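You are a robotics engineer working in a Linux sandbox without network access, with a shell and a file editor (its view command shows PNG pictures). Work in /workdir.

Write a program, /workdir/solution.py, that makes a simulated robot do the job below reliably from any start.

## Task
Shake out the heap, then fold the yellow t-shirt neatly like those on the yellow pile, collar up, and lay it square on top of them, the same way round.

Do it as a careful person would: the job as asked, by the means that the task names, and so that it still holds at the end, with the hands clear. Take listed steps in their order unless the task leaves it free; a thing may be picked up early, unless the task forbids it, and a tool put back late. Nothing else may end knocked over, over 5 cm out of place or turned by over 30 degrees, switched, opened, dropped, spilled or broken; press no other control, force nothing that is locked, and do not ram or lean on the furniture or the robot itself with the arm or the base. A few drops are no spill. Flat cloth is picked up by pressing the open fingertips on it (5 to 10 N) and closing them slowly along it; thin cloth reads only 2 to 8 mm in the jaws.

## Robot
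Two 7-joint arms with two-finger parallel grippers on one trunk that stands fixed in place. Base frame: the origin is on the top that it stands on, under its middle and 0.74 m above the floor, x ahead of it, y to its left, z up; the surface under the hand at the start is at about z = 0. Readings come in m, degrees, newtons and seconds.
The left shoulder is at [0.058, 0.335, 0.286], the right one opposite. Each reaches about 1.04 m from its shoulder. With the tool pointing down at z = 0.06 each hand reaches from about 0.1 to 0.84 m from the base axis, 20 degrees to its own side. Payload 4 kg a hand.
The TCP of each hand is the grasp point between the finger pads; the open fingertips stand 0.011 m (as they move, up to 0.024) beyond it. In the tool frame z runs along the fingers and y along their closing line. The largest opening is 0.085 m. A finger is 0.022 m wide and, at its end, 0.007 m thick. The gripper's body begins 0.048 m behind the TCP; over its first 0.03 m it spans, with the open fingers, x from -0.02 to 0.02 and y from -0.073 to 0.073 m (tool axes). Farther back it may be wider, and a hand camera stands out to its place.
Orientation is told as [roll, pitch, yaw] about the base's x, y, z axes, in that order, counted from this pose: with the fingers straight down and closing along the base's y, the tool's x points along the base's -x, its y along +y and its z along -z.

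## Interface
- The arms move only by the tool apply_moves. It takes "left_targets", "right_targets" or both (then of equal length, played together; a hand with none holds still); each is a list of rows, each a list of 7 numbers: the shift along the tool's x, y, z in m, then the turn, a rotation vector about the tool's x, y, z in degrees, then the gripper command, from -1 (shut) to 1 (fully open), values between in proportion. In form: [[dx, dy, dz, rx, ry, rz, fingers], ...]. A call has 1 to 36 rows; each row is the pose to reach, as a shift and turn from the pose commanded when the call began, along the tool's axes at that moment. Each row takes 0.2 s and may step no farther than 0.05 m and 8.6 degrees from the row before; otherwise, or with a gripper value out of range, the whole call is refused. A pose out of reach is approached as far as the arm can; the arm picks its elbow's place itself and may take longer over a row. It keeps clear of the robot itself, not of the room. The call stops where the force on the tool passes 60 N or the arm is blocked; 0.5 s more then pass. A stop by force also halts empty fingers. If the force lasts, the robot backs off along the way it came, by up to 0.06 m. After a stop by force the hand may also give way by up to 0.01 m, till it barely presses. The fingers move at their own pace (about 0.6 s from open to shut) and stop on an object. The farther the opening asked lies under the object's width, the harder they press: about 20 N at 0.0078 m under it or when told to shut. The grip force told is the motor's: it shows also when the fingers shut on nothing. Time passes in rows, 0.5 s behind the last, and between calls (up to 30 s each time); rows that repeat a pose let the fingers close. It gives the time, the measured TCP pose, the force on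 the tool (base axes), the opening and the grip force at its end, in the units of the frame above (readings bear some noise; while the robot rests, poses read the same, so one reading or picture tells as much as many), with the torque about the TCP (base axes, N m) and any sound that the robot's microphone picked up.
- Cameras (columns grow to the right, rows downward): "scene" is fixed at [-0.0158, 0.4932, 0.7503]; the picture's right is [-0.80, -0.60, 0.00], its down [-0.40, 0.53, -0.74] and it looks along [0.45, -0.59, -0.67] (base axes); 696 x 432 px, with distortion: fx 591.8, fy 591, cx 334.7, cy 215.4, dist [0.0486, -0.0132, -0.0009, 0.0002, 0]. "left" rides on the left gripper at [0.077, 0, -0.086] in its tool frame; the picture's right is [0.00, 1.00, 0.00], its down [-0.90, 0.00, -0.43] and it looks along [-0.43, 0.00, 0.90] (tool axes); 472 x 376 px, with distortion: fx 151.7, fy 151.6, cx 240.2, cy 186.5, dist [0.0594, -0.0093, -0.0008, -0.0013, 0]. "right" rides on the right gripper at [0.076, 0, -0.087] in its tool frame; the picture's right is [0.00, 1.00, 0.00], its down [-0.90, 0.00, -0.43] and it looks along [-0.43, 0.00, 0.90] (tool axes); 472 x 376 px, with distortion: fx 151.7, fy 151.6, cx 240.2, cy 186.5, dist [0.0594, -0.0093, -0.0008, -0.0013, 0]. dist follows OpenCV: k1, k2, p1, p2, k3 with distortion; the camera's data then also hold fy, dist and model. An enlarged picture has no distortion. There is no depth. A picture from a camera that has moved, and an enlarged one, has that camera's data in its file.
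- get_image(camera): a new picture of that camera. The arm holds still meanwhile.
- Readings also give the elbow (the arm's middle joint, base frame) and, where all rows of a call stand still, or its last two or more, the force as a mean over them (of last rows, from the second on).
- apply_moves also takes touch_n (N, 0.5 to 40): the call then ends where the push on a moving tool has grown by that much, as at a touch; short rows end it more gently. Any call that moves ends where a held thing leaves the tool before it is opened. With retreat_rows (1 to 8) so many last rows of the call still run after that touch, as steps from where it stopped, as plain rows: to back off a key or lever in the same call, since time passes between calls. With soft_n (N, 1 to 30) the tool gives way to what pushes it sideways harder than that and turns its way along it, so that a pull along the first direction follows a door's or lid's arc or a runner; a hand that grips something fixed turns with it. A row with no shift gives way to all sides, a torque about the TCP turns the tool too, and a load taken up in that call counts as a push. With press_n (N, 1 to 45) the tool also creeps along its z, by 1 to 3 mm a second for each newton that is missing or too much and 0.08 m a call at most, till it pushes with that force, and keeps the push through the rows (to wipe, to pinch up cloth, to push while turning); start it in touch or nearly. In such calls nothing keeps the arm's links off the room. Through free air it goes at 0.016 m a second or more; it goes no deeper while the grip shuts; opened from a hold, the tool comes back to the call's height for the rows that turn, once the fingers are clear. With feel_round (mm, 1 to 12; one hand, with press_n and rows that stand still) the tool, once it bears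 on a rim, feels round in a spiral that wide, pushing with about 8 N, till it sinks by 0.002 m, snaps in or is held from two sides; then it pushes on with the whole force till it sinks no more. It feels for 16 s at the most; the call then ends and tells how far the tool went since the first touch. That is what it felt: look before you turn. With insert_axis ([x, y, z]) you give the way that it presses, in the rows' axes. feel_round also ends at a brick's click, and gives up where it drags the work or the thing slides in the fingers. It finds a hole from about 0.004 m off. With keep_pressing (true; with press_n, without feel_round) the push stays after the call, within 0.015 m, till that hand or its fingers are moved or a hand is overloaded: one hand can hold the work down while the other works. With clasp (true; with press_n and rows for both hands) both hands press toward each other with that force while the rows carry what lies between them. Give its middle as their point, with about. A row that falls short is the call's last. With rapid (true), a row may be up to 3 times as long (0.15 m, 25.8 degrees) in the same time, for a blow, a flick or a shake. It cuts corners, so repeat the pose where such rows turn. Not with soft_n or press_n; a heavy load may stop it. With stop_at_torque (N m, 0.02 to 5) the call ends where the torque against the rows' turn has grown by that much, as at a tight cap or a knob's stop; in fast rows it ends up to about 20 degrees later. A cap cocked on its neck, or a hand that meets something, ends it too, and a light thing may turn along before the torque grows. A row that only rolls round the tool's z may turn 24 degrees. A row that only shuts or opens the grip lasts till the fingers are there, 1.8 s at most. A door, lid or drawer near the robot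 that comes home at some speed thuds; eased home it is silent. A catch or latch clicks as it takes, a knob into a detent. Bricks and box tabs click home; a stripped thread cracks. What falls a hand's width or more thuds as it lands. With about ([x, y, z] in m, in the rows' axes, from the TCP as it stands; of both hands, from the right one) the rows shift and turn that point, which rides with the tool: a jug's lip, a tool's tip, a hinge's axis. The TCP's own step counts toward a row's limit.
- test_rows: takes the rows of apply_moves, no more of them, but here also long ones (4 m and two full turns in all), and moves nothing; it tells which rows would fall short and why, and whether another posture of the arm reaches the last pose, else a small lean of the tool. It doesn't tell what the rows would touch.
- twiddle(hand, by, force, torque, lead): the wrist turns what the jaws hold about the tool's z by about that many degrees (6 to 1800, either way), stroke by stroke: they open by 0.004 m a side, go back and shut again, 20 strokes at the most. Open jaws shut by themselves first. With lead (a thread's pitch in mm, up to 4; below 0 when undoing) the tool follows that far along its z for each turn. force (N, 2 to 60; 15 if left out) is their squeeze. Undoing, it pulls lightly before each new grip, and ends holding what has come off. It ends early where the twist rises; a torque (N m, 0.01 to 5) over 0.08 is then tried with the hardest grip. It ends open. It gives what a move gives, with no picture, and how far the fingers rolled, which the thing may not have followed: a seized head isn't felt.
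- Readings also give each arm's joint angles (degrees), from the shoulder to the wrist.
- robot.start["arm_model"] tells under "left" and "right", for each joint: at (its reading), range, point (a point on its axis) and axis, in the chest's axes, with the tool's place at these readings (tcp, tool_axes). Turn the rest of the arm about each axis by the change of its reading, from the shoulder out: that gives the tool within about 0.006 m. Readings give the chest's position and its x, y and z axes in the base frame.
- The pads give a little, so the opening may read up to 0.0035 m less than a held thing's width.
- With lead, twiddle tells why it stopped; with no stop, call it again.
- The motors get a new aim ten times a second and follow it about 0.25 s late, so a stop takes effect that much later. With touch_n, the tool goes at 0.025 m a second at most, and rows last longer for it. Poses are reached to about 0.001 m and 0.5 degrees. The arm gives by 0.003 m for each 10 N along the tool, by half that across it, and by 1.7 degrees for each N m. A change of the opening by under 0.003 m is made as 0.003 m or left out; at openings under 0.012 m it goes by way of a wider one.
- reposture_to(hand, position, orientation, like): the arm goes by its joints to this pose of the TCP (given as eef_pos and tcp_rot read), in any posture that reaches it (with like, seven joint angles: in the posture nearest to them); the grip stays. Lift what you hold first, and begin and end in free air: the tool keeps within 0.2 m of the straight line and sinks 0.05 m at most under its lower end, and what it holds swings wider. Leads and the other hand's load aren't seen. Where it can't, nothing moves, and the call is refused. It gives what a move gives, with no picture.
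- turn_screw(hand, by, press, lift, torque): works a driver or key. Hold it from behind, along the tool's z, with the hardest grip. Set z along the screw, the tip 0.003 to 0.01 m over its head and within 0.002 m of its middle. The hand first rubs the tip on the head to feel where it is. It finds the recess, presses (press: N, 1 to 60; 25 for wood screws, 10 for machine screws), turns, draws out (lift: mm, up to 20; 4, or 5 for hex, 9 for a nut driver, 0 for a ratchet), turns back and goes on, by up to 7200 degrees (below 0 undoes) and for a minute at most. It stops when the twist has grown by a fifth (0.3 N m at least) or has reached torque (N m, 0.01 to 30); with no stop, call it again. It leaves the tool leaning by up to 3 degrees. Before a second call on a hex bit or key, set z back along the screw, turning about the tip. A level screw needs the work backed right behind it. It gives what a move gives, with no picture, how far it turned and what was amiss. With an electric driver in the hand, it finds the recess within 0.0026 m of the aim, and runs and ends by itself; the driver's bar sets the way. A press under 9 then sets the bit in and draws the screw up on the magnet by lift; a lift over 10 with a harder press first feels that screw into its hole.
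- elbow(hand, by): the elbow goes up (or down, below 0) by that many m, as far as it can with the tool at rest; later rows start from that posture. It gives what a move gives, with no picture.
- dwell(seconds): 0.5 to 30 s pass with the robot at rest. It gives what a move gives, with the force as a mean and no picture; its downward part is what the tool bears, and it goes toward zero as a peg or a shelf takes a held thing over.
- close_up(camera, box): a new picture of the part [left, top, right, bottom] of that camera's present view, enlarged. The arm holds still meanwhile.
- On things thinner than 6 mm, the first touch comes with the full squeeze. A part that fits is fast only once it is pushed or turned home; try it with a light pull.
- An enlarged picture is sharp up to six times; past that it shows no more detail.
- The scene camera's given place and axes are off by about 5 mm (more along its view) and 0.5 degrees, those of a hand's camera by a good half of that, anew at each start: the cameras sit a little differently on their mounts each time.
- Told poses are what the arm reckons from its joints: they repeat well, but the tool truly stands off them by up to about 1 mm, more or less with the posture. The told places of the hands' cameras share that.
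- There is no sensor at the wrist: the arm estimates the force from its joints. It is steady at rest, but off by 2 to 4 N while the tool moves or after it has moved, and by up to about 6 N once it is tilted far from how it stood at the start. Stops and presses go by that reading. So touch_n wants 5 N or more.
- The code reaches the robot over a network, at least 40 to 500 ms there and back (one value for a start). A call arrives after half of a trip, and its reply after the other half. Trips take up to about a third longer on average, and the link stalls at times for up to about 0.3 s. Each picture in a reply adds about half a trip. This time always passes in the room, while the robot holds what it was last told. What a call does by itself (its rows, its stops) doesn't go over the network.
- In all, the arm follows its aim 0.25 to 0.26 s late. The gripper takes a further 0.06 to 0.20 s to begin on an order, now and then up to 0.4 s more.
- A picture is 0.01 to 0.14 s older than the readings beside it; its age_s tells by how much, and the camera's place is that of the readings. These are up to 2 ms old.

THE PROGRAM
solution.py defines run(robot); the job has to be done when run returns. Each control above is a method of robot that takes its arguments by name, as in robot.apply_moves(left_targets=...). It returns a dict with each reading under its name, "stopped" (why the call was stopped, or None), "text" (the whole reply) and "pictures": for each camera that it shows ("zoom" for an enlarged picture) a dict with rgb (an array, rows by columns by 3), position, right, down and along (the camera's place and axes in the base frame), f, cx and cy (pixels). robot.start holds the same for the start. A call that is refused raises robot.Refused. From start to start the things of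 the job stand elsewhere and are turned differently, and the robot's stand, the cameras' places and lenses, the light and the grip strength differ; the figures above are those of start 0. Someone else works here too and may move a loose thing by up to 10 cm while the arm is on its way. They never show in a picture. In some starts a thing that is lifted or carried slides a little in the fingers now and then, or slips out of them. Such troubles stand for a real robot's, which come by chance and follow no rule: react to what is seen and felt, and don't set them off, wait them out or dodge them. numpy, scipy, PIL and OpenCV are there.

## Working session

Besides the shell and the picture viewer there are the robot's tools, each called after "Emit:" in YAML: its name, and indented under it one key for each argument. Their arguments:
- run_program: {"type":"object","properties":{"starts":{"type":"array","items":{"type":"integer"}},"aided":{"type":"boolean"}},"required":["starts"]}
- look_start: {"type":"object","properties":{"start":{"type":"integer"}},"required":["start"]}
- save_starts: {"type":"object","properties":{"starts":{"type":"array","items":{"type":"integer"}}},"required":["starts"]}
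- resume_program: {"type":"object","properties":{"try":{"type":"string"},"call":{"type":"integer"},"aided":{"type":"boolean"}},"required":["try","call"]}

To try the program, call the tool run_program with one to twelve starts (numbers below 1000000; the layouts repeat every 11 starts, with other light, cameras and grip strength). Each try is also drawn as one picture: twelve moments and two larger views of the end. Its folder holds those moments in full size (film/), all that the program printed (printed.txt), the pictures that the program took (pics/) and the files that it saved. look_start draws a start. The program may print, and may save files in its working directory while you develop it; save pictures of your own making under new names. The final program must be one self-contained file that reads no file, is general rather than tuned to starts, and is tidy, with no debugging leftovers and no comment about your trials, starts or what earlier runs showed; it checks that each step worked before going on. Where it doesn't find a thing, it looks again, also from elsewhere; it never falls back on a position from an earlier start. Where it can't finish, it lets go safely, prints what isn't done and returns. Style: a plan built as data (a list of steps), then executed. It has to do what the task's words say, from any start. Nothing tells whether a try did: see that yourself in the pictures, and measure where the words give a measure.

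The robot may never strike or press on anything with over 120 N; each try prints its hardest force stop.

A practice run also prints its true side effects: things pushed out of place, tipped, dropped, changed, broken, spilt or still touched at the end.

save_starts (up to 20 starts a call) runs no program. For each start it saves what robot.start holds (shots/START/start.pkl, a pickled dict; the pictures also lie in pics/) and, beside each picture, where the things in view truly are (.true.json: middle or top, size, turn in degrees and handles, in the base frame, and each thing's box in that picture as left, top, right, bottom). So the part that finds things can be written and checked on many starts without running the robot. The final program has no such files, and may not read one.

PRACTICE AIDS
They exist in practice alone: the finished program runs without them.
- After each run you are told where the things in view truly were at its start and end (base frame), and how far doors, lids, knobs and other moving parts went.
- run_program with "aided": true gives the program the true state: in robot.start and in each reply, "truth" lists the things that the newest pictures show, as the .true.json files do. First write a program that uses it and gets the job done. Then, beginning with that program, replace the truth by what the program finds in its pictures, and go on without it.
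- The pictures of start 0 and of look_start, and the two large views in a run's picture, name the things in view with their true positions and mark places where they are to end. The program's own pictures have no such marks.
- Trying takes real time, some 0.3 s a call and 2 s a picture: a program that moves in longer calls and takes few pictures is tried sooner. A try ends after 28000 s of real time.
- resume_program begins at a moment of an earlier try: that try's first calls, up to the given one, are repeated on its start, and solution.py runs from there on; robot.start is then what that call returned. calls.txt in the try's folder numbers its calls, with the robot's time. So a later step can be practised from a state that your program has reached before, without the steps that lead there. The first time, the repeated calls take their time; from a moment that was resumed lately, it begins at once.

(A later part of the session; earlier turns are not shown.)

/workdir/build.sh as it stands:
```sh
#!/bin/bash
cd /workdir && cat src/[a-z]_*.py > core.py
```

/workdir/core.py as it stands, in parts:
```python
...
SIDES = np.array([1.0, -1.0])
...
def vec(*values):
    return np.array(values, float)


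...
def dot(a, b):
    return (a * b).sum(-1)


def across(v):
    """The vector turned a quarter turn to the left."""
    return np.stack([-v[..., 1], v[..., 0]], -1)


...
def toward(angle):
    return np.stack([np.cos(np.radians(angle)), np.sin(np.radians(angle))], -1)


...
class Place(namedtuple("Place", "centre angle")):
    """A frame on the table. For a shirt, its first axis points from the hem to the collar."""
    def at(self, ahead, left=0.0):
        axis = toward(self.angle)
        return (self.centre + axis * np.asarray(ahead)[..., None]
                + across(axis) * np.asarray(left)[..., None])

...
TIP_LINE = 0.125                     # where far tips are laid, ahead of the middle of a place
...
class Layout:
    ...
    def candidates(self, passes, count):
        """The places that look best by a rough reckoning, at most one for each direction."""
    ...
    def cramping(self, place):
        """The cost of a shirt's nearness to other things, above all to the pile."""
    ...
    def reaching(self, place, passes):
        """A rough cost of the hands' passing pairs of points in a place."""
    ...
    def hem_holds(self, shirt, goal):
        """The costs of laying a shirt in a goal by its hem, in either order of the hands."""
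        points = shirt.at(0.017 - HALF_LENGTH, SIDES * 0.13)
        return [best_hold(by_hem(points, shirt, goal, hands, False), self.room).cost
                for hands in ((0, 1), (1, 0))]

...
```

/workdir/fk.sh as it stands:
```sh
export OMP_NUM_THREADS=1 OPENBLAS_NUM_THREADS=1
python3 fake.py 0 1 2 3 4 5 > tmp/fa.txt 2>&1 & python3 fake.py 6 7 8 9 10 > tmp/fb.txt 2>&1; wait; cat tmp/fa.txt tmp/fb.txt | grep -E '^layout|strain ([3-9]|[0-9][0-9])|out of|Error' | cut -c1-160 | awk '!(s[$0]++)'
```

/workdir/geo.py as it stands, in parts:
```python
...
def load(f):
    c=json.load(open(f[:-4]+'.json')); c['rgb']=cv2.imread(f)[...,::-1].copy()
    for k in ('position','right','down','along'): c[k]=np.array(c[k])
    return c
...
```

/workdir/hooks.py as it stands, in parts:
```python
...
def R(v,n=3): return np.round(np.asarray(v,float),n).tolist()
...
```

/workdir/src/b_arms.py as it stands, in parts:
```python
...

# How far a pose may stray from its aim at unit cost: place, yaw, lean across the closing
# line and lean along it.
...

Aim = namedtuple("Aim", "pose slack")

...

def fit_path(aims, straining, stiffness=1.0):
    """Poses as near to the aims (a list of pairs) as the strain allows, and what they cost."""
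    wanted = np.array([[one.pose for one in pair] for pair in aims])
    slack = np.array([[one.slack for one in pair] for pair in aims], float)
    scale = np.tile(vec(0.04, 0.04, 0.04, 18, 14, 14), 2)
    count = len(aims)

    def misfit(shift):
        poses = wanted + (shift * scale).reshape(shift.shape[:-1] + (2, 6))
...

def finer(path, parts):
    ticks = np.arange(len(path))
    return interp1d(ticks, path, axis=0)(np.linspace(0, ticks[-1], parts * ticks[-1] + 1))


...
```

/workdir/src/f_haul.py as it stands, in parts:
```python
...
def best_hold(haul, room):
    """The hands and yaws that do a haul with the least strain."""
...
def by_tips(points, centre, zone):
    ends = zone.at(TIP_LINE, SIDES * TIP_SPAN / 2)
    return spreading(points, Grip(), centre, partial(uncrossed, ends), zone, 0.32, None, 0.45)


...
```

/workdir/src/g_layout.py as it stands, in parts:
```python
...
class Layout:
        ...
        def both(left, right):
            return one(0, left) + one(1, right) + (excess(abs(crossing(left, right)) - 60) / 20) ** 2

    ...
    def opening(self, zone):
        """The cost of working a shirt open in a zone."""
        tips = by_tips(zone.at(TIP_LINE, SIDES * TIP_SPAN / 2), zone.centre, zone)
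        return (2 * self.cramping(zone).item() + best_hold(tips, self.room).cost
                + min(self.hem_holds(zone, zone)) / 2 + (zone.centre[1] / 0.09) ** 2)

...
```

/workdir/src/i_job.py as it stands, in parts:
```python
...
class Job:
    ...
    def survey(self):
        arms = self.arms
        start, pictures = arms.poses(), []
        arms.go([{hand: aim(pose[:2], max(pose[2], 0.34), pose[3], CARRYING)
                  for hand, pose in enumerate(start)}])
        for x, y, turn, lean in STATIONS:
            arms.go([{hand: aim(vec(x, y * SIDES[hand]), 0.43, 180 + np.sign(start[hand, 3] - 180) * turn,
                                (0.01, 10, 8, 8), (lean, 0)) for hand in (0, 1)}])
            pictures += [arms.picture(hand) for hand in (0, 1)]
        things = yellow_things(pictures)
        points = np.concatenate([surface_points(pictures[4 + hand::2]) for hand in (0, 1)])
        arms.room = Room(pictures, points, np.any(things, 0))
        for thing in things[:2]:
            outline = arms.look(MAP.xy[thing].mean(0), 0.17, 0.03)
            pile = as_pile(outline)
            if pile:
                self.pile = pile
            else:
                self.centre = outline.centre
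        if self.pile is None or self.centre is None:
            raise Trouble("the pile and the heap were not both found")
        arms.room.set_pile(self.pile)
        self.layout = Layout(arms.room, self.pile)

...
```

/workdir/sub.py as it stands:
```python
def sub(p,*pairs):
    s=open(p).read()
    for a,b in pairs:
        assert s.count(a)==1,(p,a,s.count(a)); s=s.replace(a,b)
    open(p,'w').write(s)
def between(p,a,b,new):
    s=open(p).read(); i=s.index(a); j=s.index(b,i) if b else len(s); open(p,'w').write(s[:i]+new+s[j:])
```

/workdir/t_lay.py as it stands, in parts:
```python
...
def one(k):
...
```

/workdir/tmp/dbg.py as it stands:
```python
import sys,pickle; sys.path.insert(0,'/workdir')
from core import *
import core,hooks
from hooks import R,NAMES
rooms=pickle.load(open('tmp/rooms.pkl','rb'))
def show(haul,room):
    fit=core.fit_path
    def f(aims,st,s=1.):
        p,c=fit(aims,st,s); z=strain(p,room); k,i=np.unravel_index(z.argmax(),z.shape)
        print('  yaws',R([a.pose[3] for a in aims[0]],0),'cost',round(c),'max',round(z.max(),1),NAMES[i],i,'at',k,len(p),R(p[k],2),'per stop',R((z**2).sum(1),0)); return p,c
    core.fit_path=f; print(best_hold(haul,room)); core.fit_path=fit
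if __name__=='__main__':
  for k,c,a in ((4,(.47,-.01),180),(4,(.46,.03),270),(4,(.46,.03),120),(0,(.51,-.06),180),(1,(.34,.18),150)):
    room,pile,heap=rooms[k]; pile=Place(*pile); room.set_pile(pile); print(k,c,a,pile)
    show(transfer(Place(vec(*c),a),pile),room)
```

View /workdir/tmp/m.png

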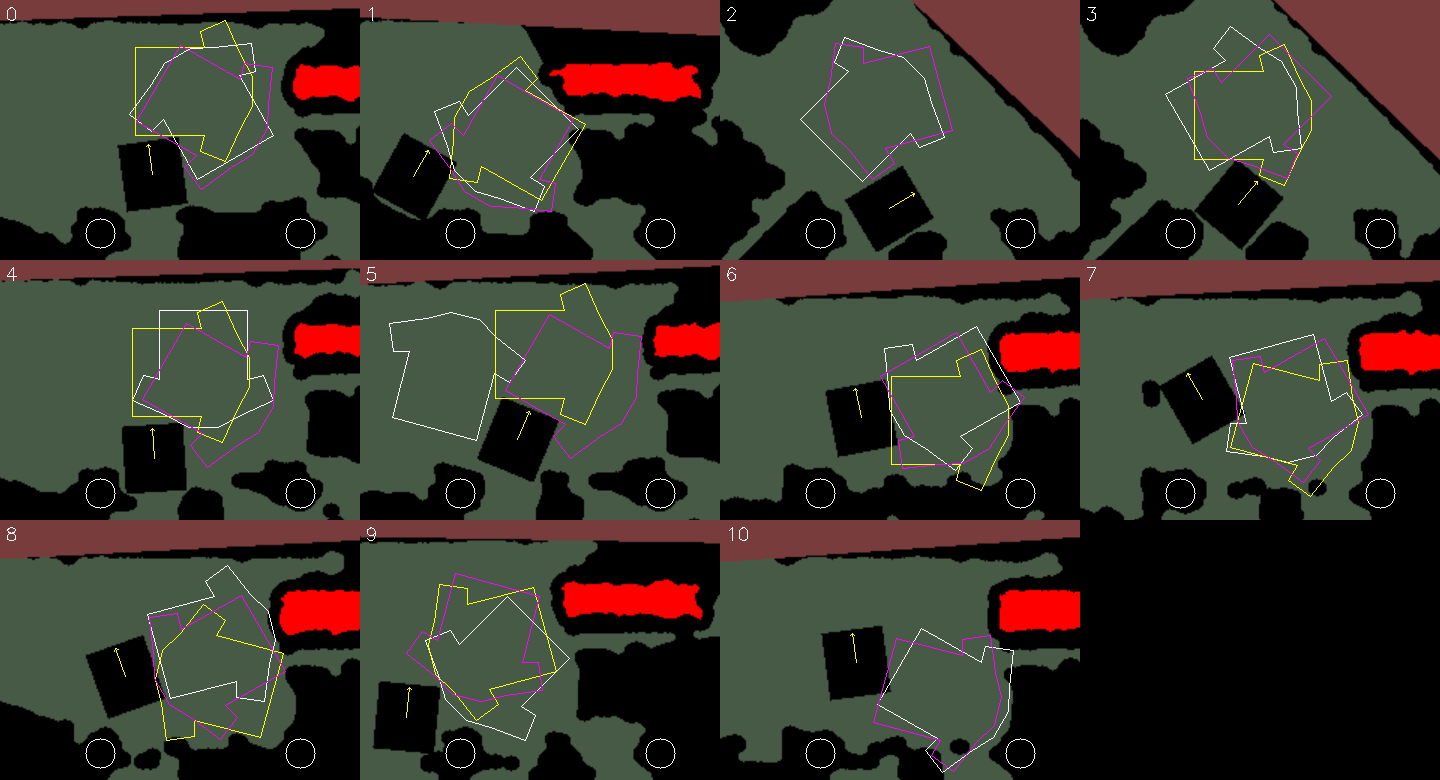

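```bash
cd /workdir; cat > tmp/ed.py <<'EOF'
from sub import *
between('src/b_arms.py',"# How far a pose may stray","Aim = namedtuple",
'''# How far a pose may stray from its aim at unit cost: in place, upward, in yaw, in lean across
# the closing line and in lean along it.
LOOSE = (0.15, 0.15, 120, 40, 40)
VIEWING = (0.03, 0.03, 120, 8, 8)
CARRYING = (0.001, 0.01, 30, 30, 30)
LAYING = (0.001, 0.005, 15, 15, 15)
PINCHING = (0.001, 0.001, 8, 7, 1.5)
PLUCKING = (0.001, 0.001, 70, 20, 1.5)
FIXED = (1e-4, 1e-4, 0.05, 0.05, 0.05)

''')
between('src/b_arms.py',"def fit_path(","def finer(",
'''def descend(misfit, smooth, shift):
    """Lowers the squares of the misfits of a path's shifts, and their roughness, by damped steps."""
    def cost(trial):
        return (misfit(trial) ** 2).sum() + trial.ravel() @ smooth @ trial.ravel()

    best, damping = cost(shift), 0.3
    for _ in range(40):
        now = misfit(shift)
        slope = (misfit(shift + 1e-3 * np.eye(12)[:, None]) - now).transpose(1, 0, 2) / 1e-3
        matrix = smooth + block_diag(*(slope @ slope.transpose(0, 2, 1)))
        gradient = (slope @ now[..., None]).ravel() + smooth @ shift.ravel()
        while damping < 1e4:
            change = np.linalg.solve(matrix + damping * np.eye(len(matrix)), -gradient)
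            trial = shift + change.reshape(shift.shape) / max(1, abs(change).max() / 1.2)
            gain = best - cost(trial)
            if gain > 0:
                shift, best, damping = trial, best - gain, damping / 3
                break
            damping = damping * 5 + 0.05
        if gain < 0.002 * best + 0.01:
            break
    return shift, best


def fit_path(aims, straining, stiffness=1.0):
    """Poses as near to the aims (a list of pairs) as the strain allows, and what they cost."""
    wanted = np.array([[one.pose for one in pair] for pair in aims])
    place, rise, turn, sideways, along = np.array([[one.slack for one in pair] for pair in aims]).T.swapaxes(1, 2)
    scale = vec(0.04, 0.04, 0.04, 18, 14, 14)
    level_aim = toward(wanted[..., 3])

    def poses_at(shift):
        return wanted + shift.reshape(shift.shape[:-1] + (2, 6)) * scale

    def misfit(shift):
        poses = poses_at(shift)
        off, level = poses - wanted, toward(poses[..., 3])
        return np.concatenate([
            off[..., 0] / place, off[..., 1] / place, off[..., 2] / np.where(off[..., 2] < 0, place, rise),
            off[..., 3] / turn,
            (dot(poses[..., 4:], level) - dot(wanted[..., 4:], level_aim)) / sideways,
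            (dot(poses[..., 4:], across(level)) - dot(wanted[..., 4:], across(level_aim))) / along,
            straining(poses)], -1)

    steps = np.kron(np.diff(np.eye(len(aims)), axis=0), np.eye(12)) * stiffness
    upright = -wanted * (np.arange(6) > 3) * (along[..., None] > 5) / scale
    fits = []
    for start in (0 * upright, upright):
        fits.append(descend(misfit, steps.T @ steps, start.reshape(-1, 12)))
        if fits[-1][1] < 25:
            break
    shift, cost = min(fits, key=lambda fit: fit[1])
    return poses_at(shift), cost


''')
sub('src/i_job.py',("(0.01, 10, 8, 8)","(0.01, 0.01, 10, 8, 8)"))
EOF
PYTHONPATH=. python3 tmp/ed.py && ./build.sh && export OMP_NUM_THREADS=1 OPENBLAS_NUM_THREADS=1 && time python3 t_lay.py && time bash fk.sh
```

```text
0 26s n18 zone [ 0.48 -0.02] 30 cramp 7 tips 6 | o0 79 [0.53 0.02] 270 face0 cr4 hem7 [52, 2, 10, 4] | o1 42 [ 0.38 -0.12] 210 face0 cr4 hem1 [15, 2, 10, 21]
1 31s n18 zone [0.37 0.18] 135 cramp 11 tips 1 | o0 175 [0.39 0.16] 60 face0 cr23 hem12 [13, 9, 38, 86] | o1 107 [0.36 0.19] 135 face0 cr14 hem9 [35, 8, 15, 25]
2 22s n18 zone [0.47 0.16] 315 cramp 0 tips 2 | o0 33 [0.49 0.12] 105 face0 cr0 hem20 [3, 1, 4, 6] | o1 23 [0.49 0.12] 105 face0 cr0 hem10 [3, 1, 4, 6]
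3 20s n18 zone [0.49 0.14] 300 cramp 0 tips 3 | o0 89 [0.45 0.09] 270 face0 cr1 hem11 [4, 2, 6, 10000] | o1 35 [0.48 0.07] 135 face0 cr2 hem13 [2, 13, 4, 3]
4 22s n18 zone [ 0.47 -0.01] 180 cramp 0 tips 5 | o0 18 [0.46 0.03] 270 face0 cr0 hem5 [2, 1, 6, 3] | o1 14 [ 0.4  -0.05] 240 face0 cr0 hem4 [3, 1, 3, 3]
5 23s n18 zone [0.46 0.37] 345 cramp 0 tips 6 | o0 32 [0.52 0.02] 270 face0 cr4 hem7 [39, 4, 9, 4] | o1 27 [ 0.43 -0.06] 240 face0 cr11 hem4 [2, 1, 4, 5]
6 28s n18 zone [ 0.39 -0.09] 120 cramp 42 tips 2 | o0 222 [ 0.3 -0.1] 270 face0 cr47 hem32 [5, 704, 30, 91] | o1 74 [ 0.35 -0.09] 210 face0 cr18 hem2 [31, 4, 14, 31]
7 22s n18 zone [ 0.36 -0.02] 195 cramp 8 tips 7 | o0 66 [ 0.3  -0.06] 255 face0 cr8 hem9 [3, 6, 9, 34] | o1 58 [ 0.35 -0.05] 120 face0 cr11 hem7 [3, 6, 7, 25]
8 26s n18 zone [ 0.43 -0.05] 285 cramp 5 tips 7 | o0 122 [ 0.3  -0.05] 75 face0 cr28 hem42 [120, 10, 9, 15] | o1 56 [ 0.36 -0.04] 120 face0 cr23 hem7 [3, 6, 9, 10]
9 27s n18 zone [0.33 0.2 ] 150 cramp 1 tips 1 | o0 128 [0.42 0.24] 105 face0 cr0 hem21 [15, 4, 18, 71] | o1 123 [0.43 0.26] 165 face0 cr0 hem7 [15, 61, 8, 33]
10 25s n18 zone [ 0.22 -0.09] 255 cramp 11 tips 18 | o0 81 [ 0.25 -0.07] 255 face0 cr15 hem9 [3, 49, 14, 29] | o1 84 [ 0.25 -0.07] 255 face0 cr15 hem13 [3, 49, 14, 29]
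layout 0 face 0 t 286 lays 7 ok
layout 0 face 1 t 217 lays 5 ok
layout 1 face 0 t 278 lays 6 ok
layout 1 face 1 t 271 lays 6 ok
layout 2 face 0 t 258 lays 6 ok
layout 2 face 1 t 221 lays 5 ok
layout 3 face 0 t 274 lays 6 ok
layout 3 face 1 t 271 lays 6 ok
layout 4 face 0 t 217 lays 5 ok
layout 4 face 1 t 260 lays 6 ok
layout 5 face 0 t 221 lays 5 ok
layout 5 face 1 t 258 lays 6 ok
layout 6 face 0 t 256 lays 6 ok
layout 6 face 1 t 251 lays 6 ok
layout 7 face 0 t 221 lays 5 ok
layout 7 face 1 t 245 lays 6 ok
layout 8 face 0 t 261 lays 6 ok
layout 8 face 1 t 277 lays 6 ok
layout 9 face 0 t 255 lays 5 ok
layout 9 face 1 t 272 lays 6 ok
  strain 3.0 tall 189 at 13 of 14 [[0.44, 0.04, 0.02, 187.39, 21.38, 18.98], [0.57, 0.11, 0.02, 203.76, -3.1, 13.54]]
  strain 3.1 tall 189 at 18 of 19 [[0.44, 0.04, 0.02, 181.78, 23.17, 16.53], [0.57, 0.11, 0.02, 202.53, -3.23, 13.7]]
  strain 3.1 tall 190 at 0 of 20 [[0.44, 0.05, 0.01, 181.78, 23.17, 16.53], [0.56, 0.12, 0.01, 202.53, -3.23, 13.69]]
layout 10 face 0 t 72 lays 2 Trouble('the arms found no way')
  strain 3.2 trunk 70 at 8 of 13 [[0.43, -0.11, 0.14, 125.58, 5.14, 1.15], [0.03, -0.0, 0.15, 315.59, -30.58, 4.52]]
layout 10 face 1 t 72 lays 2 Trouble('the arms found no way')
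real	2m42.517s
user	4m47.909s
sys	0m0.258s

real	2m59.004s
user	4m52.550s
sys	0m1.803s
```

```bash
cd /workdir; export OMP_NUM_THREADS=1 OPENBLAS_NUM_THREADS=1; python3 - <<'EOF'
import sys; sys.path.insert(0,'tmp')
from dbg import *
for k in (10,6,5,8):
    room,pile,heap=rooms[k]; L=pickle.load(open(f'tmp/lay{k}.pkl','rb')); print(k)
    for z in L.candidates(L.OPENING,12):
        print('  ',R(z.centre,2),z.angle,'cramp',R(L.cramping(z),0),'reach',R(L.reaching(z,L.OPENING),0),'tips',round(best_hold(by_tips(z.at(TIP_LINE,SIDES*.205),z.centre,z),room).cost),'hem',R(min(L.hem_holds(z,z)),0))
EOF
```

```text
10Traceback (most recent call last):
  File "<stdin>", line 6, in <module>
  File "/workdir/core.py", line 1099, in reaching
    return sum(np.minimum(both(place.at(*a), place.at(*b)), both(place.at(*b), place.at(*a)))
               for a, b in passes)
  File "/workdir/core.py", line 1099, in <genexpr>
    return sum(np.minimum(both(place.at(*a), place.at(*b)), both(place.at(*b), place.at(*a)))
                          ~~~~^^^^^^^^^^^^^^^^^^^^^^^^^^^^
  File "/workdir/core.py", line 1097, in both
    return one(0, left) + one(1, right) + (excess(abs(crossing(left, right)) - 60) / 20) ** 2
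           ~~~^^^^^^^^^
  File "/workdir/core.py", line 1090, in one
    tall = np.minimum(MAP.sample(self.room.from_tall, xy),
                      ~~~~~~~~~~^^^^^^^^^^^^^^^^^^^^^^^^^
  File "/workdir/core.py", line 516, in sample
    return ndimage.map_coordinates(field, index, output=float, order=1, mode="nearest")
           ~~~~~~~~~~~~~~~~~~~~~~~^^^^^^^^^^^^^^^^^^^^^^^^^^^^^^^^^^^^^^^^^^^^^^^^^^^^^
    raise RuntimeError('input and output rank must be > 0')
RuntimeError: input and output rank must be > 0
```

```bash
cd /workdir; export OMP_NUM_THREADS=1 OPENBLAS_NUM_THREADS=1; python3 - <<'EOF'
import sys; sys.path.insert(0,'tmp')
from dbg import *
for k in (10,6,5,8):
    room,pile,heap=rooms[k]; L=pickle.load(open(f'tmp/lay{k}.pkl','rb')); print(k)
    for z in L.candidates(L.OPENING,10):
        print('  ',R(z.centre,2),z.angle,'cramp',R(L.cramping(z),0),'reach',R(L.reaching(Place(z.centre[None],z.angle),L.OPENING),0),'tips',round(best_hold(by_tips(z.at(TIP_LINE,SIDES*.205),z.centre,z),room).cost),'hem',R(min(L.hem_holds(z,z)),0))
EOF
```

```text
10
   [0.44, -0.08] 285 cramp [41.0] reach [18.0] tips 13 hem 19.0
   [0.31, -0.06] 330 cramp [25.0] reach [42.0] tips 14 hem 58.0
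   [0.34, -0.11] 135 cramp [35.0] reach [36.0] tips 50 hem 21.0
   [0.38, -0.08] 120 cramp [41.0] reach [30.0] tips 3 hem 36.0
   [0.22, -0.09] 255 cramp [11.0] reach [65.0] tips 18 hem 7.0
   [0.34, -0.08] 270 cramp [35.0] reach [46.0] tips 32 hem 94.0
   [0.32, -0.07] 345 cramp [18.0] reach [67.0] tips 16 hem 191.0
   [0.25, -0.1] 240 cramp [30.0] reach [57.0] tips 6 hem 3.0
   [0.25, -0.08] 60 cramp [34.0] reach [56.0] tips 3 hem 262.0
   [0.51, 0.0] 15 cramp [37.0] reach [53.0] tips 29 hem 2417.0
6
   [0.47, 0.4] 345 cramp [49.0] reach [7.0] tips 22 hem 2121.0
   [0.45, -0.07] 300 cramp [47.0] reach [14.0] tips 15 hem 43.0
   [0.43, -0.09] 285 cramp [45.0] reach [18.0] tips 11 hem 30.0
   [0.39, -0.09] 120 cramp [42.0] reach [33.0] tips 2 hem 45.0
   [0.44, -0.05] 105 cramp [44.0] reach [37.0] tips 4 hem 104.0
   [0.5, -0.01] 15 cramp [22.0] reach [61.0] tips 26 hem 1405.0
   [0.35, -0.12] 135 cramp [42.0] reach [42.0] tips 19 hem 35.0
   [0.48, 0.4] 330 cramp [39.0] reach [49.0] tips 286 hem 3499.0
   [0.33, -0.07] 210 cramp [51.0] reach [49.0] tips 48 hem 16.0
   [0.44, -0.1] 270 cramp [78.0] reach [27.0] tips 19 hem 180.0
5
   [0.46, 0.37] 345 cramp [0.0] reach [1.0] tips 6 hem 9.0
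   [0.48, 0.33] 330 cramp [0.0] reach [4.0] tips 13 hem 29.0
   [0.56, 0.17] 0 cramp [3.0] reach [3.0] tips 22 hem 2054.0
   [0.54, 0.23] 15 cramp [3.0] reach [12.0] tips 16 hem 1748.0
   [0.52, -0.01] 180 cramp [4.0] reach [12.0] tips 8 hem 67.0
   [0.41, 0.39] 135 cramp [0.0] reach [16.0] tips 3463 hem 52.0
   [0.42, 0.4] 150 cramp [10.0] reach [8.0] tips 7 hem 8.0
   [0.44, -0.09] 315 cramp [10.0] reach [9.0] tips 14 hem 57.0
   [0.47, -0.06] 255 cramp [2.0] reach [27.0] tips 26 hem 82.0
   [0.43, 0.36] 120 cramp [6.0] reach [24.0] tips 1900 hem 82.0
8
   [0.43, -0.05] 285 cramp [5.0] reach [15.0] tips 7 hem 13.0
   [0.49, 0.02] 15 cramp [2.0] reach [19.0] tips 13 hem 795.0
   [0.44, -0.04] 300 cramp [13.0] reach [10.0] tips 13 hem 45.0
   [0.42, -0.04] 105 cramp [5.0] reach [27.0] tips 3 hem 80.0
   [0.34, -0.04] 210 cramp [7.0] reach [26.0] tips 17 hem 2.0
   [0.38, -0.05] 120 cramp [10.0] reach [24.0] tips 3 hem 16.0
   [0.3, -0.03] 195 cramp [9.0] reach [30.0] tips 15 hem 1.0
   [0.37, -0.06] 270 cramp [21.0] reach [22.0] tips 13 hem 139.0
   [0.51, 0.01] 0 cramp [24.0] reach [20.0] tips 20 hem 1175.0
   [0.33, -0.07] 135 cramp [18.0] reach [27.0] tips 45 hem 16.0
```

```bash
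cd /workdir; cat > tmp/ed.py <<'EOF'
from sub import *
sub('src/g_layout.py',
("""        return (2 * self.cramping(zone).item() + best_hold(tips, self.room).cost
                + min(self.hem_holds(zone, zone)) / 2 + (zone.centre[1] / 0.09) ** 2)""",
"""        return (1.5 * (self.cramping(zone) + self.reaching(zone, self.OPENING)).item()
                + best_hold(tips, self.room).cost + min(self.hem_holds(zone, zone)) / 2
                + (zone.centre[1] / 0.08) ** 2)"""),
("""        return sum(np.minimum(both(place.at(*a), place.at(*b)), both(place.at(*b), place.at(*a)))
                   for a, b in passes)""",
"""        pairs = [[np.atleast_2d(place.at(*point)) for point in pair] for pair in passes]
        return sum(np.minimum(both(a, b), both(b, a)) for a, b in pairs)"""))
EOF
PYTHONPATH=. python3 tmp/ed.py && ./build.sh && export OMP_NUM_THREADS=1 OPENBLAS_NUM_THREADS=1 && time python3 t_lay.py | cut -c1-70 && time bash fk.sh
```

```text
0 26s n18 zone [ 0.48 -0.02] 30 cramp 7 tips 6 | o0 79 [0.53 0.02] 270
1 33s n18 zone [0.37 0.18] 135 cramp 11 tips 1 | o0 175 [0.39 0.16] 60
2 23s n18 zone [0.47 0.16] 315 cramp 0 tips 2 | o0 33 [0.49 0.12] 105 
3 21s n18 zone [0.48 0.26] 330 cramp 0 tips 1 | o0 89 [0.45 0.09] 270 
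4 22s n18 zone [ 0.47 -0.01] 180 cramp 0 tips 5 | o0 18 [0.46 0.03] 27
5 24s n18 zone [0.46 0.37] 345 cramp 0 tips 6 | o0 32 [0.52 0.02] 270 
6 30s n18 zone [ 0.43 -0.09] 285 cramp 45 tips 11 | o0 222 [ 0.3 -0.1]
7 23s n18 zone [ 0.36 -0.02] 195 cramp 8 tips 7 | o0 66 [ 0.3  -0.06] 
8 27s n18 zone [ 0.43 -0.05] 285 cramp 5 tips 7 | o0 122 [ 0.3  -0.05]
9 27s n18 zone [0.34 0.21] 135 cramp 0 tips 2 | o0 128 [0.42 0.24] 105
10 25s n18 zone [ 0.44 -0.08] 285 cramp 41 tips 13 | o0 81 [ 0.25 -0.0
layout 0 face 0 t 286 lays 7 ok
layout 0 face 1 t 217 lays 5 ok
layout 1 face 0 t 278 lays 6 ok
layout 1 face 1 t 271 lays 6 ok
layout 2 face 0 t 258 lays 6 ok
layout 2 face 1 t 221 lays 5 ok
layout 3 face 0 t 255 lays 6 ok
layout 3 face 1 t 260 lays 6 ok
layout 4 face 0 t 217 lays 5 ok
layout 4 face 1 t 260 lays 6 ok
layout 5 face 0 t 221 lays 5 ok
layout 5 face 1 t 258 lays 6 ok
layout 6 face 0 t 298 lays 7 ok
  strain 3.2 clutter 164 at 11 of 12 [[0.5, 0.15, 0.0, 17.46, 2.0, 0.74], [0.25, 0.08, 0.01, 197.31, 0.55, 0.65]]
layout 6 face 1 t 224 lays 5 ok
layout 7 face 0 t 221 lays 5 ok
layout 7 face 1 t 245 lays 6 ok
layout 8 face 0 t 261 lays 6 ok
layout 8 face 1 t 277 lays 6 ok
layout 9 face 0 t 232 lays 5 ok
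layout 9 face 1 t 261 lays 6 ok
  strain 3.0 tall 189 at 13 of 14 [[0.44, 0.04, 0.02, 187.11, 21.39, 19.0], [0.57, 0.11, 0.02, 201.64, -2.84, 13.53]]
  strain 3.0 tall 190 at 0 of 20 [[0.44, 0.05, 0.01, 187.11, 21.39, 19.0], [0.56, 0.12, 0.01, 201.64, -2.84, 13.53]]
layout 10 face 0 t 239 lays 5 ok
layout 10 face 1 t 268 lays 6 ok
real	2m45.124s
user	4m51.698s
sys	0m0.239s

real	2m49.943s
user	5m9.868s
sys	0m1.666s
```

```bash
cd /workdir; cp e2.py solution.py; cp -r src tmp/src_021; python3 -c "import solution"
```

```text
(no output)
```

Emit:
run_program:
  starts: [110,111,112,113,114,115,116,117,118,119,120,121]
  aided: true

```text
start 110: the program ran to its end; ended at 434 s after 147 calls; force stops 0; side effects: child tee is still touched; picture: runs/021_start110/film.png
truly, at the start (base frame, m): yellow t-shirt middle [0.273, -0.249, 0.03], its own corners (two of the hem, then the upper outer ends) [[0.254, -0.194, 0.002], [0.32, -0.184, 0.002], [0.353, -0.245, 0.002], [0.246, -0.274, 0.001]], the middle of its top edge [0.325, -0.247, 0.038], 21% lying open; folded yellow t-shirt middle [0.256, 0.16, 0.03], turned -82.0 degrees; folded yellow t-shirt middle [0.249, 0.167, 0.01], turned -85.0 degrees; steel collar middle [0.348, -0.42, 0.006], turned -94.0 degrees; moistener foot middle [0.238, -0.42, 0.008], turned -90.0 degrees
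truly, at the end (base frame, m): yellow t-shirt middle [0.388, -0.116, 0.004], its own corners (two of the hem, then the upper outer ends) [[0.625, -0.152, 0.008], [0.492, 0.068, 0.001], [0.223, 0.029, 0.013], [0.391, -0.34, 0.015]], the middle of its top edge [0.236, -0.197, 0.006], 95% lying open; folded yellow t-shirt middle [0.256, 0.16, 0.03], turned -82.0 degrees; folded yellow t-shirt middle [0.249, 0.167, 0.01], turned -85.0 degrees; steel collar middle [0.348, -0.42, 0.006], turned -94.0 degrees; moistener leaflet middle [0.572, -0.545, 0.133], turned -90.0 degrees
!! spread the s a hand holds no cloth
!! spread the s a hand holds no cloth
CRASH SystemError('dev time cap')

start 111: the program ran to its end; ended at 334 s after 147 calls; force stops 0; side effects: none; picture: runs/021_start111/film.png
truly, at the start (base frame, m): yellow t-shirt middle [0.273, 0.051, 0.03], its own corners (two of the hem, then the upper outer ends) [[0.254, 0.106, 0.002], [0.32, 0.116, 0.002], [0.353, 0.055, 0.002], [0.246, 0.026, 0.001]], the middle of its top edge [0.325, 0.053, 0.038], 21% lying open; folded yellow t-shirt middle [0.244, 0.489, 0.03], turned -119.0 degrees; steel collar middle [0.348, -0.12, 0.006], turned -94.0 degrees; folded yellow t-shirt middle [0.236, 0.497, 0.01], turned -122.0 degrees; moistener leaflet middle [0.572, -0.245, 0.133], turned -90.0 degrees; moistener foot middle [0.238, -0.12, 0.008], turned -90.0 degrees; felt wick middle [0.383, -0.25, 0.009], turned -90.0 degrees; white roller middle [0.306, -0.25, 0.022], turned 1.0 degrees
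truly, at the end (base frame, m): yellow t-shirt middle [0.279, 0.504, 0.053], its own corners (two of the hem, then the upper outer ends) [[0.379, 0.479, 0.051], [0.317, 0.41, 0.053], [0.252, 0.483, 0.048], [0.316, 0.573, 0.047]], the middle of its top edge [0.339, 0.455, 0.048], 27% lying open; folded yellow t-shirt middle [0.244, 0.489, 0.03], turned -119.0 degrees; folded yellow t-shirt middle [0.236, 0.497, 0.01], turned -122.0 degrees; blue cloth middle [0.309, -0.412, 0.027], its own corners [[0.264, -0.399, 0.005], [0.306, -0.516, 0.006], [0.268, -0.431, 0.049], [0.284, -0.315, 0.014]], 22% lying open; white roller middle [0.306, -0.25, 0.022], turned 1.0 degrees; blue well middle [0.223, -0.25, 0.026], turned -87.0 degrees; green tray middle [0.322, -0.432, 0.011], turned -98.0 degrees; roller chock middle [0.308, -0.25, 0.006], turned -90.0 degrees; felt wick middle [0.383, -0.25, 0.009], turned -90.0 degrees

start 112: the program ran to its end; ended at 466 s after 163 calls; force stops 0; side effects: none; picture: runs/021_start112/film.png
truly, at the start (base frame, m): yellow t-shirt middle [-0.108, -0.232, 0.035], its own corners (two of the hem, then the upper outer ends) [[-0.156, -0.31, 0.015], [-0.088, -0.26, 0.002], [-0.008, -0.234, 0.001], [-0.2, -0.197, 0.004]], the middle of its top edge [-0.077, -0.143, 0.004], 22% lying open
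truly, at the end (base frame, m): yellow t-shirt middle [0.535, 0.183, 0.008], its own corners (two of the hem, then the upper outer ends) [[0.469, -0.039, 0.013], [0.459, 0.186, 0.001], [0.731, 0.334, 0.008], [0.353, 0.149, 0.004]], the middle of its top edge [0.506, 0.325, 0.002], 63% lying open
!! spread the s dev time cap
CRASH SystemError('dev time cap')

start 113: the program ran to its end; ended at 415 s after 171 calls; force stops 0; side effects: child tee is still touched; picture: runs/021_start113/film.png
truly, at the start (base frame, m): yellow t-shirt middle [-0.097, -0.229, 0.03], its own corners (two of the hem, then the upper outer ends) [[-0.124, -0.281, 0.002], [-0.177, -0.242, 0.002], [-0.156, -0.176, 0.002], [-0.061, -0.231, 0.001]], the middle of its top edge [-0.135, -0.194, 0.038], 20% lying open
truly, at the end (base frame, m): yellow t-shirt middle [0.583, 0.268, 0.073], its own corners (two of the hem, then the upper outer ends) [[0.608, 0.313, 0.098], [0.606, 0.304, 0.262], [0.676, 0.361, 0.01], [0.491, 0.107, 0.003]], the middle of its top edge [0.625, 0.247, 0.002], 28% lying open
!! spread the s a hand holds no cloth
!! spread the s dev time cap
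CRASH SystemError('dev time cap')

start 114: the program ran to its end; ended at 410 s after 177 calls; force stops 0; side effects: child tee is still touched; picture: runs/021_start114/film.png
truly, at the start (base frame, m): yellow t-shirt middle [0.287, -0.241, 0.035], its own corners (two of the hem, then the upper outer ends) [[0.309, -0.33, 0.015], [0.322, -0.246, 0.002], [0.359, -0.171, 0.001], [0.198, -0.28, 0.004]], the middle of its top edge [0.247, -0.155, 0.004], 22% lying open; folded yellow t-shirt middle [0.172, 0.154, 0.03], turned -87.0 degrees; steel collar middle [0.348, -0.42, 0.006], turned -94.0 degrees; moistener leaflet middle [0.571, -0.545, 0.133], turned -90.0 degrees; folded yellow t-shirt middle [0.166, 0.158, 0.01], turned -89.0 degrees; moistener foot middle [0.238, -0.42, 0.008], turned -90.0 degrees
truly, at the end (base frame, m): yellow t-shirt middle [0.403, -0.057, 0.274], its own corners (two of the hem, then the upper outer ends) [[0.521, -0.075, 0.39], [0.282, 0.024, 0.431], [0.231, -0.011, 0.157], [0.515, -0.118, 0.19]], the middle of its top edge [0.428, -0.065, 0.104], 18% lying open
!! spread the s a hand holds no cloth
!! spread the s a hand holds no cloth
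!! spread the s dev time cap
CRASH SystemError('dev time cap')

start 115: the program ran to its end; ended at 409 s after 164 calls; force stops 0; side effects: none; picture: runs/021_start115/film.png
truly, at the start (base frame, m): yellow t-shirt middle [0.278, -0.239, 0.035], its own corners (two of the hem, then the upper outer ends) [[0.257, -0.15, 0.015], [0.244, -0.234, 0.002], [0.206, -0.309, 0.001], [0.368, -0.2, 0.004]], the middle of its top edge [0.319, -0.325, 0.004], 22% lying open; folded yellow t-shirt middle [0.232, 0.144, 0.03], turned -112.0 degrees; folded yellow t-shirt middle [0.224, 0.15, 0.01], turned -115.0 degrees; steel collar middle [0.348, -0.42, 0.006], turned -94.0 degrees
truly, at the end (base frame, m): yellow t-shirt middle [0.243, 0.141, 0.054], its own corners (two of the hem, then the upper outer ends) [[0.354, 0.148, 0.043], [0.277, 0.058, 0.052], [0.222, 0.11, 0.053], [0.282, 0.186, 0.05]], the middle of its top edge [0.319, 0.09, 0.047], 29% lying open; folded yellow t-shirt middle [0.232, 0.144, 0.03], turned -112.0 degrees; folded yellow t-shirt middle [0.224, 0.15, 0.01], turned -115.0 degrees; moistener foot middle [0.238, -0.42, 0.008], turned -90.0 degrees; steel collar middle [0.348, -0.42, 0.006], turned -94.0 degrees; white roller middle [0.306, -0.55, 0.022], turned 1.0 degrees; blue well middle [0.223, -0.55, 0.026], turned -87.0 degrees; roller chock middle [0.308, -0.55, 0.006], turned -90.0 degrees; felt wick middle [0.383, -0.55, 0.009], turned -90.0 degrees

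start 116: the program ran to its end; ended at 345 s after 131 calls; force stops 0; side effects: none; picture: runs/021_start116/film.png
truly, at the start (base frame, m): yellow t-shirt middle [0.243, -0.181, 0.03], its own corners (two of the hem, then the upper outer ends) [[0.262, -0.237, 0.002], [0.196, -0.246, 0.002], [0.163, -0.185, 0.002], [0.27, -0.156, 0.001]], the middle of its top edge [0.191, -0.183, 0.038], 20% lying open; folded yellow t-shirt middle [0.312, 0.201, 0.03], turned -78.0 degrees; folded yellow t-shirt middle [0.305, 0.208, 0.01], turned -81.0 degrees; steel collar middle [0.298, -0.37, 0.006], turned -94.0 degrees; moistener leaflet middle [0.521, -0.495, 0.133], turned -90.0 degrees; moistener foot middle [0.188, -0.37, 0.008], turned -90.0 degrees
truly, at the end (base frame, m): yellow t-shirt middle [0.306, 0.208, 0.055], its own corners (two of the hem, then the upper outer ends) [[0.361, 0.281, 0.052], [0.411, 0.163, 0.049], [0.301, 0.22, 0.057], [0.31, 0.224, 0.046]], the middle of its top edge [0.401, 0.224, 0.046], 31% lying open; folded yellow t-shirt middle [0.312, 0.201, 0.03], turned -78.0 degrees; folded yellow t-shirt middle [0.305, 0.208, 0.01], turned -81.0 degrees; steel collar middle [0.298, -0.37, 0.006], turned -94.0 degrees; white roller middle [0.256, -0.5, 0.022], turned 1.0 degrees; moistener foot middle [0.188, -0.37, 0.008], turned -90.0 degrees; blue well middle [0.173, -0.5, 0.026], turned -87.0 degrees; roller chock middle [0.258, -0.5, 0.006], turned -90.0 degrees; felt wick middle [0.333, -0.5, 0.009], turned -90.0 degrees; moistener leaflet middle [0.521, -0.495, 0.133], turned -90.0 degrees

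start 117: the program ran to its end; ended at 456 s after 260 calls; force stops 0; side effects: child tee is still touched; picture: runs/021_start117/film.png
truly, at the start (base frame, m): yellow t-shirt middle [0.243, -0.181, 0.03], its own corners (two of the hem, then the upper outer ends) [[0.262, -0.237, 0.002], [0.196, -0.246, 0.002], [0.163, -0.185, 0.002], [0.27, -0.156, 0.001]], the middle of its top edge [0.191, -0.183, 0.038], 20% lying open; folded yellow t-shirt middle [0.373, 0.265, 0.03], turned -59.0 degrees; folded yellow t-shirt middle [0.364, 0.265, 0.01], turned -62.0 degrees; steel collar middle [0.298, -0.37, 0.006], turned -94.0 degrees; moistener leaflet middle [0.521, -0.495, 0.133], turned -90.0 degrees
truly, at the end (base frame, m): yellow t-shirt middle [0.308, -0.04, 0.193], its own corners (two of the hem, then the upper outer ends) [[0.285, 0.154, 0.249], [0.348, 0.082, 0.079], [0.349, -0.163, 0.228], [0.271, -0.052, 0.058]], the middle of its top edge [0.31, -0.214, 0.229], 26% lying open; folded yellow t-shirt middle [0.373, 0.265, 0.03], turned -59.0 degrees; folded yellow t-shirt middle [0.364, 0.265, 0.01], turned -62.0 degrees; steel collar middle [0.298, -0.37, 0.006], turned -94.0 degrees; moistener foot middle [0.188, -0.37, 0.008], turned -90.0 degrees; moistener leaflet middle [0.521, -0.495, 0.133], turned -90.0 degrees; white roller middle [0.256, -0.5, 0.022], turned 1.0 degrees; felt wick middle [0.333, -0.5, 0.009], turned -90.0 degrees; roller chock middle [0.258, -0.5, 0.006], turned -90.0 degrees; blue well middle [0.173, -0.5, 0.026], turned -87.0 degrees
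!! fold the hem the arms found no way
!! spread the s dev time cap
CRASH SystemError('dev time cap')

start 118: the program ran to its end; ended at 425 s after 164 calls; force stops 0; side effects: none; picture: runs/021_start118/film.png
truly, at the start (base frame, m): yellow t-shirt middle [0.223, -0.199, 0.03], its own corners (two of the hem, then the upper outer ends) [[0.204, -0.144, 0.002], [0.27, -0.134, 0.002], [0.302, -0.195, 0.002], [0.196, -0.224, 0.001]], the middle of its top edge [0.275, -0.197, 0.038], 21% lying open; folded yellow t-shirt middle [0.315, 0.254, 0.03], turned -70.0 degrees; folded yellow t-shirt middle [0.307, 0.26, 0.01], turned -73.0 degrees
truly, at the end (base frame, m): yellow t-shirt middle [0.296, 0.229, 0.061], its own corners (two of the hem, then the upper outer ends) [[0.367, 0.328, 0.064], [0.404, 0.204, 0.056], [0.289, 0.249, 0.073], [0.297, 0.248, 0.106]], the middle of its top edge [0.357, 0.193, 0.075], 28% lying open; folded yellow t-shirt middle [0.315, 0.254, 0.03], turned -70.0 degrees; folded yellow t-shirt middle [0.307, 0.26, 0.01], turned -73.0 degrees; steel collar middle [0.298, -0.37, 0.006], turned -94.0 degrees; white roller middle [0.256, -0.5, 0.022], turned 1.0 degrees; moistener foot middle [0.188, -0.37, 0.008], turned -90.0 degrees; blue well middle [0.173, -0.5, 0.026], turned -87.0 degrees; roller chock middle [0.258, -0.5, 0.006], turned -90.0 degrees; felt wick middle [0.333, -0.5, 0.009], turned -90.0 degrees; moistener leaflet middle [0.521, -0.495, 0.133], turned -90.0 degrees

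start 119: the program ran to its end; ended at 426 s after 159 calls; force stops 0; side effects: child tee is still touched; picture: runs/021_start119/film.png
truly, at the start (base frame, m): yellow t-shirt middle [0.288, 0.059, 0.035], its own corners (two of the hem, then the upper outer ends) [[0.309, -0.03, 0.015], [0.322, 0.054, 0.002], [0.36, 0.129, 0.001], [0.198, 0.02, 0.004]], the middle of its top edge [0.247, 0.145, 0.004], 22% lying open; steel collar middle [0.348, -0.12, 0.006], turned -94.0 degrees; moistener foot middle [0.238, -0.12, 0.008], turned -90.0 degrees; folded yellow t-shirt middle [0.176, 0.514, 0.03], turned -96.0 degrees; folded yellow t-shirt middle [0.17, 0.519, 0.01], turned -99.0 degrees; moistener leaflet middle [0.572, -0.245, 0.133], turned -90.0 degrees; white roller middle [0.306, -0.25, 0.022], turned 1.0 degrees; felt wick middle [0.383, -0.25, 0.009], turned -90.0 degrees; roller chock middle [0.308, -0.25, 0.006], turned -90.0 degrees; blue well middle [0.223, -0.25, 0.026], turned -87.0 degrees
truly, at the end (base frame, m): yellow t-shirt middle [0.419, 0.225, 0.236], its own corners (two of the hem, then the upper outer ends) [[0.305, 0.155, 0.428], [0.536, 0.286, 0.43], [0.562, 0.3, 0.117], [0.295, 0.151, 0.114]], the middle of its top edge [0.424, 0.216, 0.06], 16% lying open
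!! spread the s dev time cap
CRASH SystemError('dev time cap')

start 120: the program ran to its end; ended at 420 s after 167 calls; force stops 0; side effects: child tee is still touched; picture: runs/021_start120/film.png
truly, at the start (base frame, m): yellow t-shirt middle [0.228, -0.189, 0.035], its own corners (two of the hem, then the upper outer ends) [[0.207, -0.1, 0.015], [0.194, -0.184, 0.002], [0.156, -0.259, 0.001], [0.318, -0.15, 0.004]], the middle of its top edge [0.269, -0.275, 0.004], 22% lying open; folded yellow t-shirt middle [0.361, 0.22, 0.03], turned -83.0 degrees; folded yellow t-shirt middle [0.355, 0.227, 0.01], turned -85.0 degrees; steel collar middle [0.298, -0.37, 0.006], turned -94.0 degrees
truly, at the end (base frame, m): yellow t-shirt middle [0.449, -0.138, 0.015], its own corners (two of the hem, then the upper outer ends) [[0.311, -0.24, 0.018], [0.26, -0.212, 0.002], [0.54, -0.203, 0.006], [0.569, -0.063, 0.033]], the middle of its top edge [0.574, -0.084, 0.003], 36% lying open; folded yellow t-shirt middle [0.361, 0.22, 0.03], turned -83.0 degrees; steel collar middle [0.298, -0.37, 0.006], turned -94.0 degrees; white roller middle [0.256, -0.5, 0.022], turned 1.0 degrees; folded yellow t-shirt middle [0.355, 0.227, 0.01], turned -85.0 degrees; moistener leaflet middle [0.521, -0.495, 0.133], turned -90.0 degrees; moistener foot middle [0.188, -0.37, 0.008], turned -90.0 degrees; blue well middle [0.173, -0.5, 0.026], turned -87.0 degrees; roller chock middle [0.258, -0.5, 0.006], turned -90.0 degrees; felt wick middle [0.333, -0.5, 0.009], turned -90.0 degrees
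!! spread the s dev time cap
CRASH SystemError('dev time cap')

start 121: the program ran to its end; ended at 452 s after 180 calls; force stops 0; side effects: child tee is still touched; picture: runs/021_start121/film.png
truly, at the start (base frame, m): yellow t-shirt middle [0.273, -0.249, 0.03], its own corners (two of the hem, then the upper outer ends) [[0.254, -0.194, 0.002], [0.319, -0.184, 0.002], [0.352, -0.245, 0.002], [0.246, -0.274, 0.001]], the middle of its top edge [0.325, -0.247, 0.038], 21% lying open; folded yellow t-shirt middle [0.256, 0.16, 0.03], turned -82.0 degrees; folded yellow t-shirt middle [0.25, 0.167, 0.01], turned -85.0 degrees; steel collar middle [0.348, -0.42, 0.006], turned -94.0 degrees; moistener leaflet middle [0.571, -0.545, 0.133], turned -90.0 degrees; moistener foot middle [0.238, -0.42, 0.008], turned -90.0 degrees; felt wick middle [0.383, -0.55, 0.009], turned -90.0 degrees
truly, at the end (base frame, m): yellow t-shirt middle [0.606, -0.027, 0.017], its own corners (two of the hem, then the upper outer ends) [[0.505, -0.079, 0.003], [0.581, -0.1, 0.026], [0.626, -0.015, 0.046], [0.517, 0.154, 0.002]], the middle of its top edge [0.593, 0.08, 0.024], 25% lying open; folded yellow t-shirt middle [0.256, 0.16, 0.03], turned -82.0 degrees; moistener leaflet middle [0.571, -0.545, 0.133], turned -90.0 degrees; steel collar middle [0.348, -0.42, 0.006], turned -94.0 degrees; folded yellow t-shirt middle [0.25, 0.167, 0.01], turned -85.0 degrees
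!! fold the hem a hand holds no cloth
!! spread the s dev time cap
CRASH SystemError('dev time cap')
```

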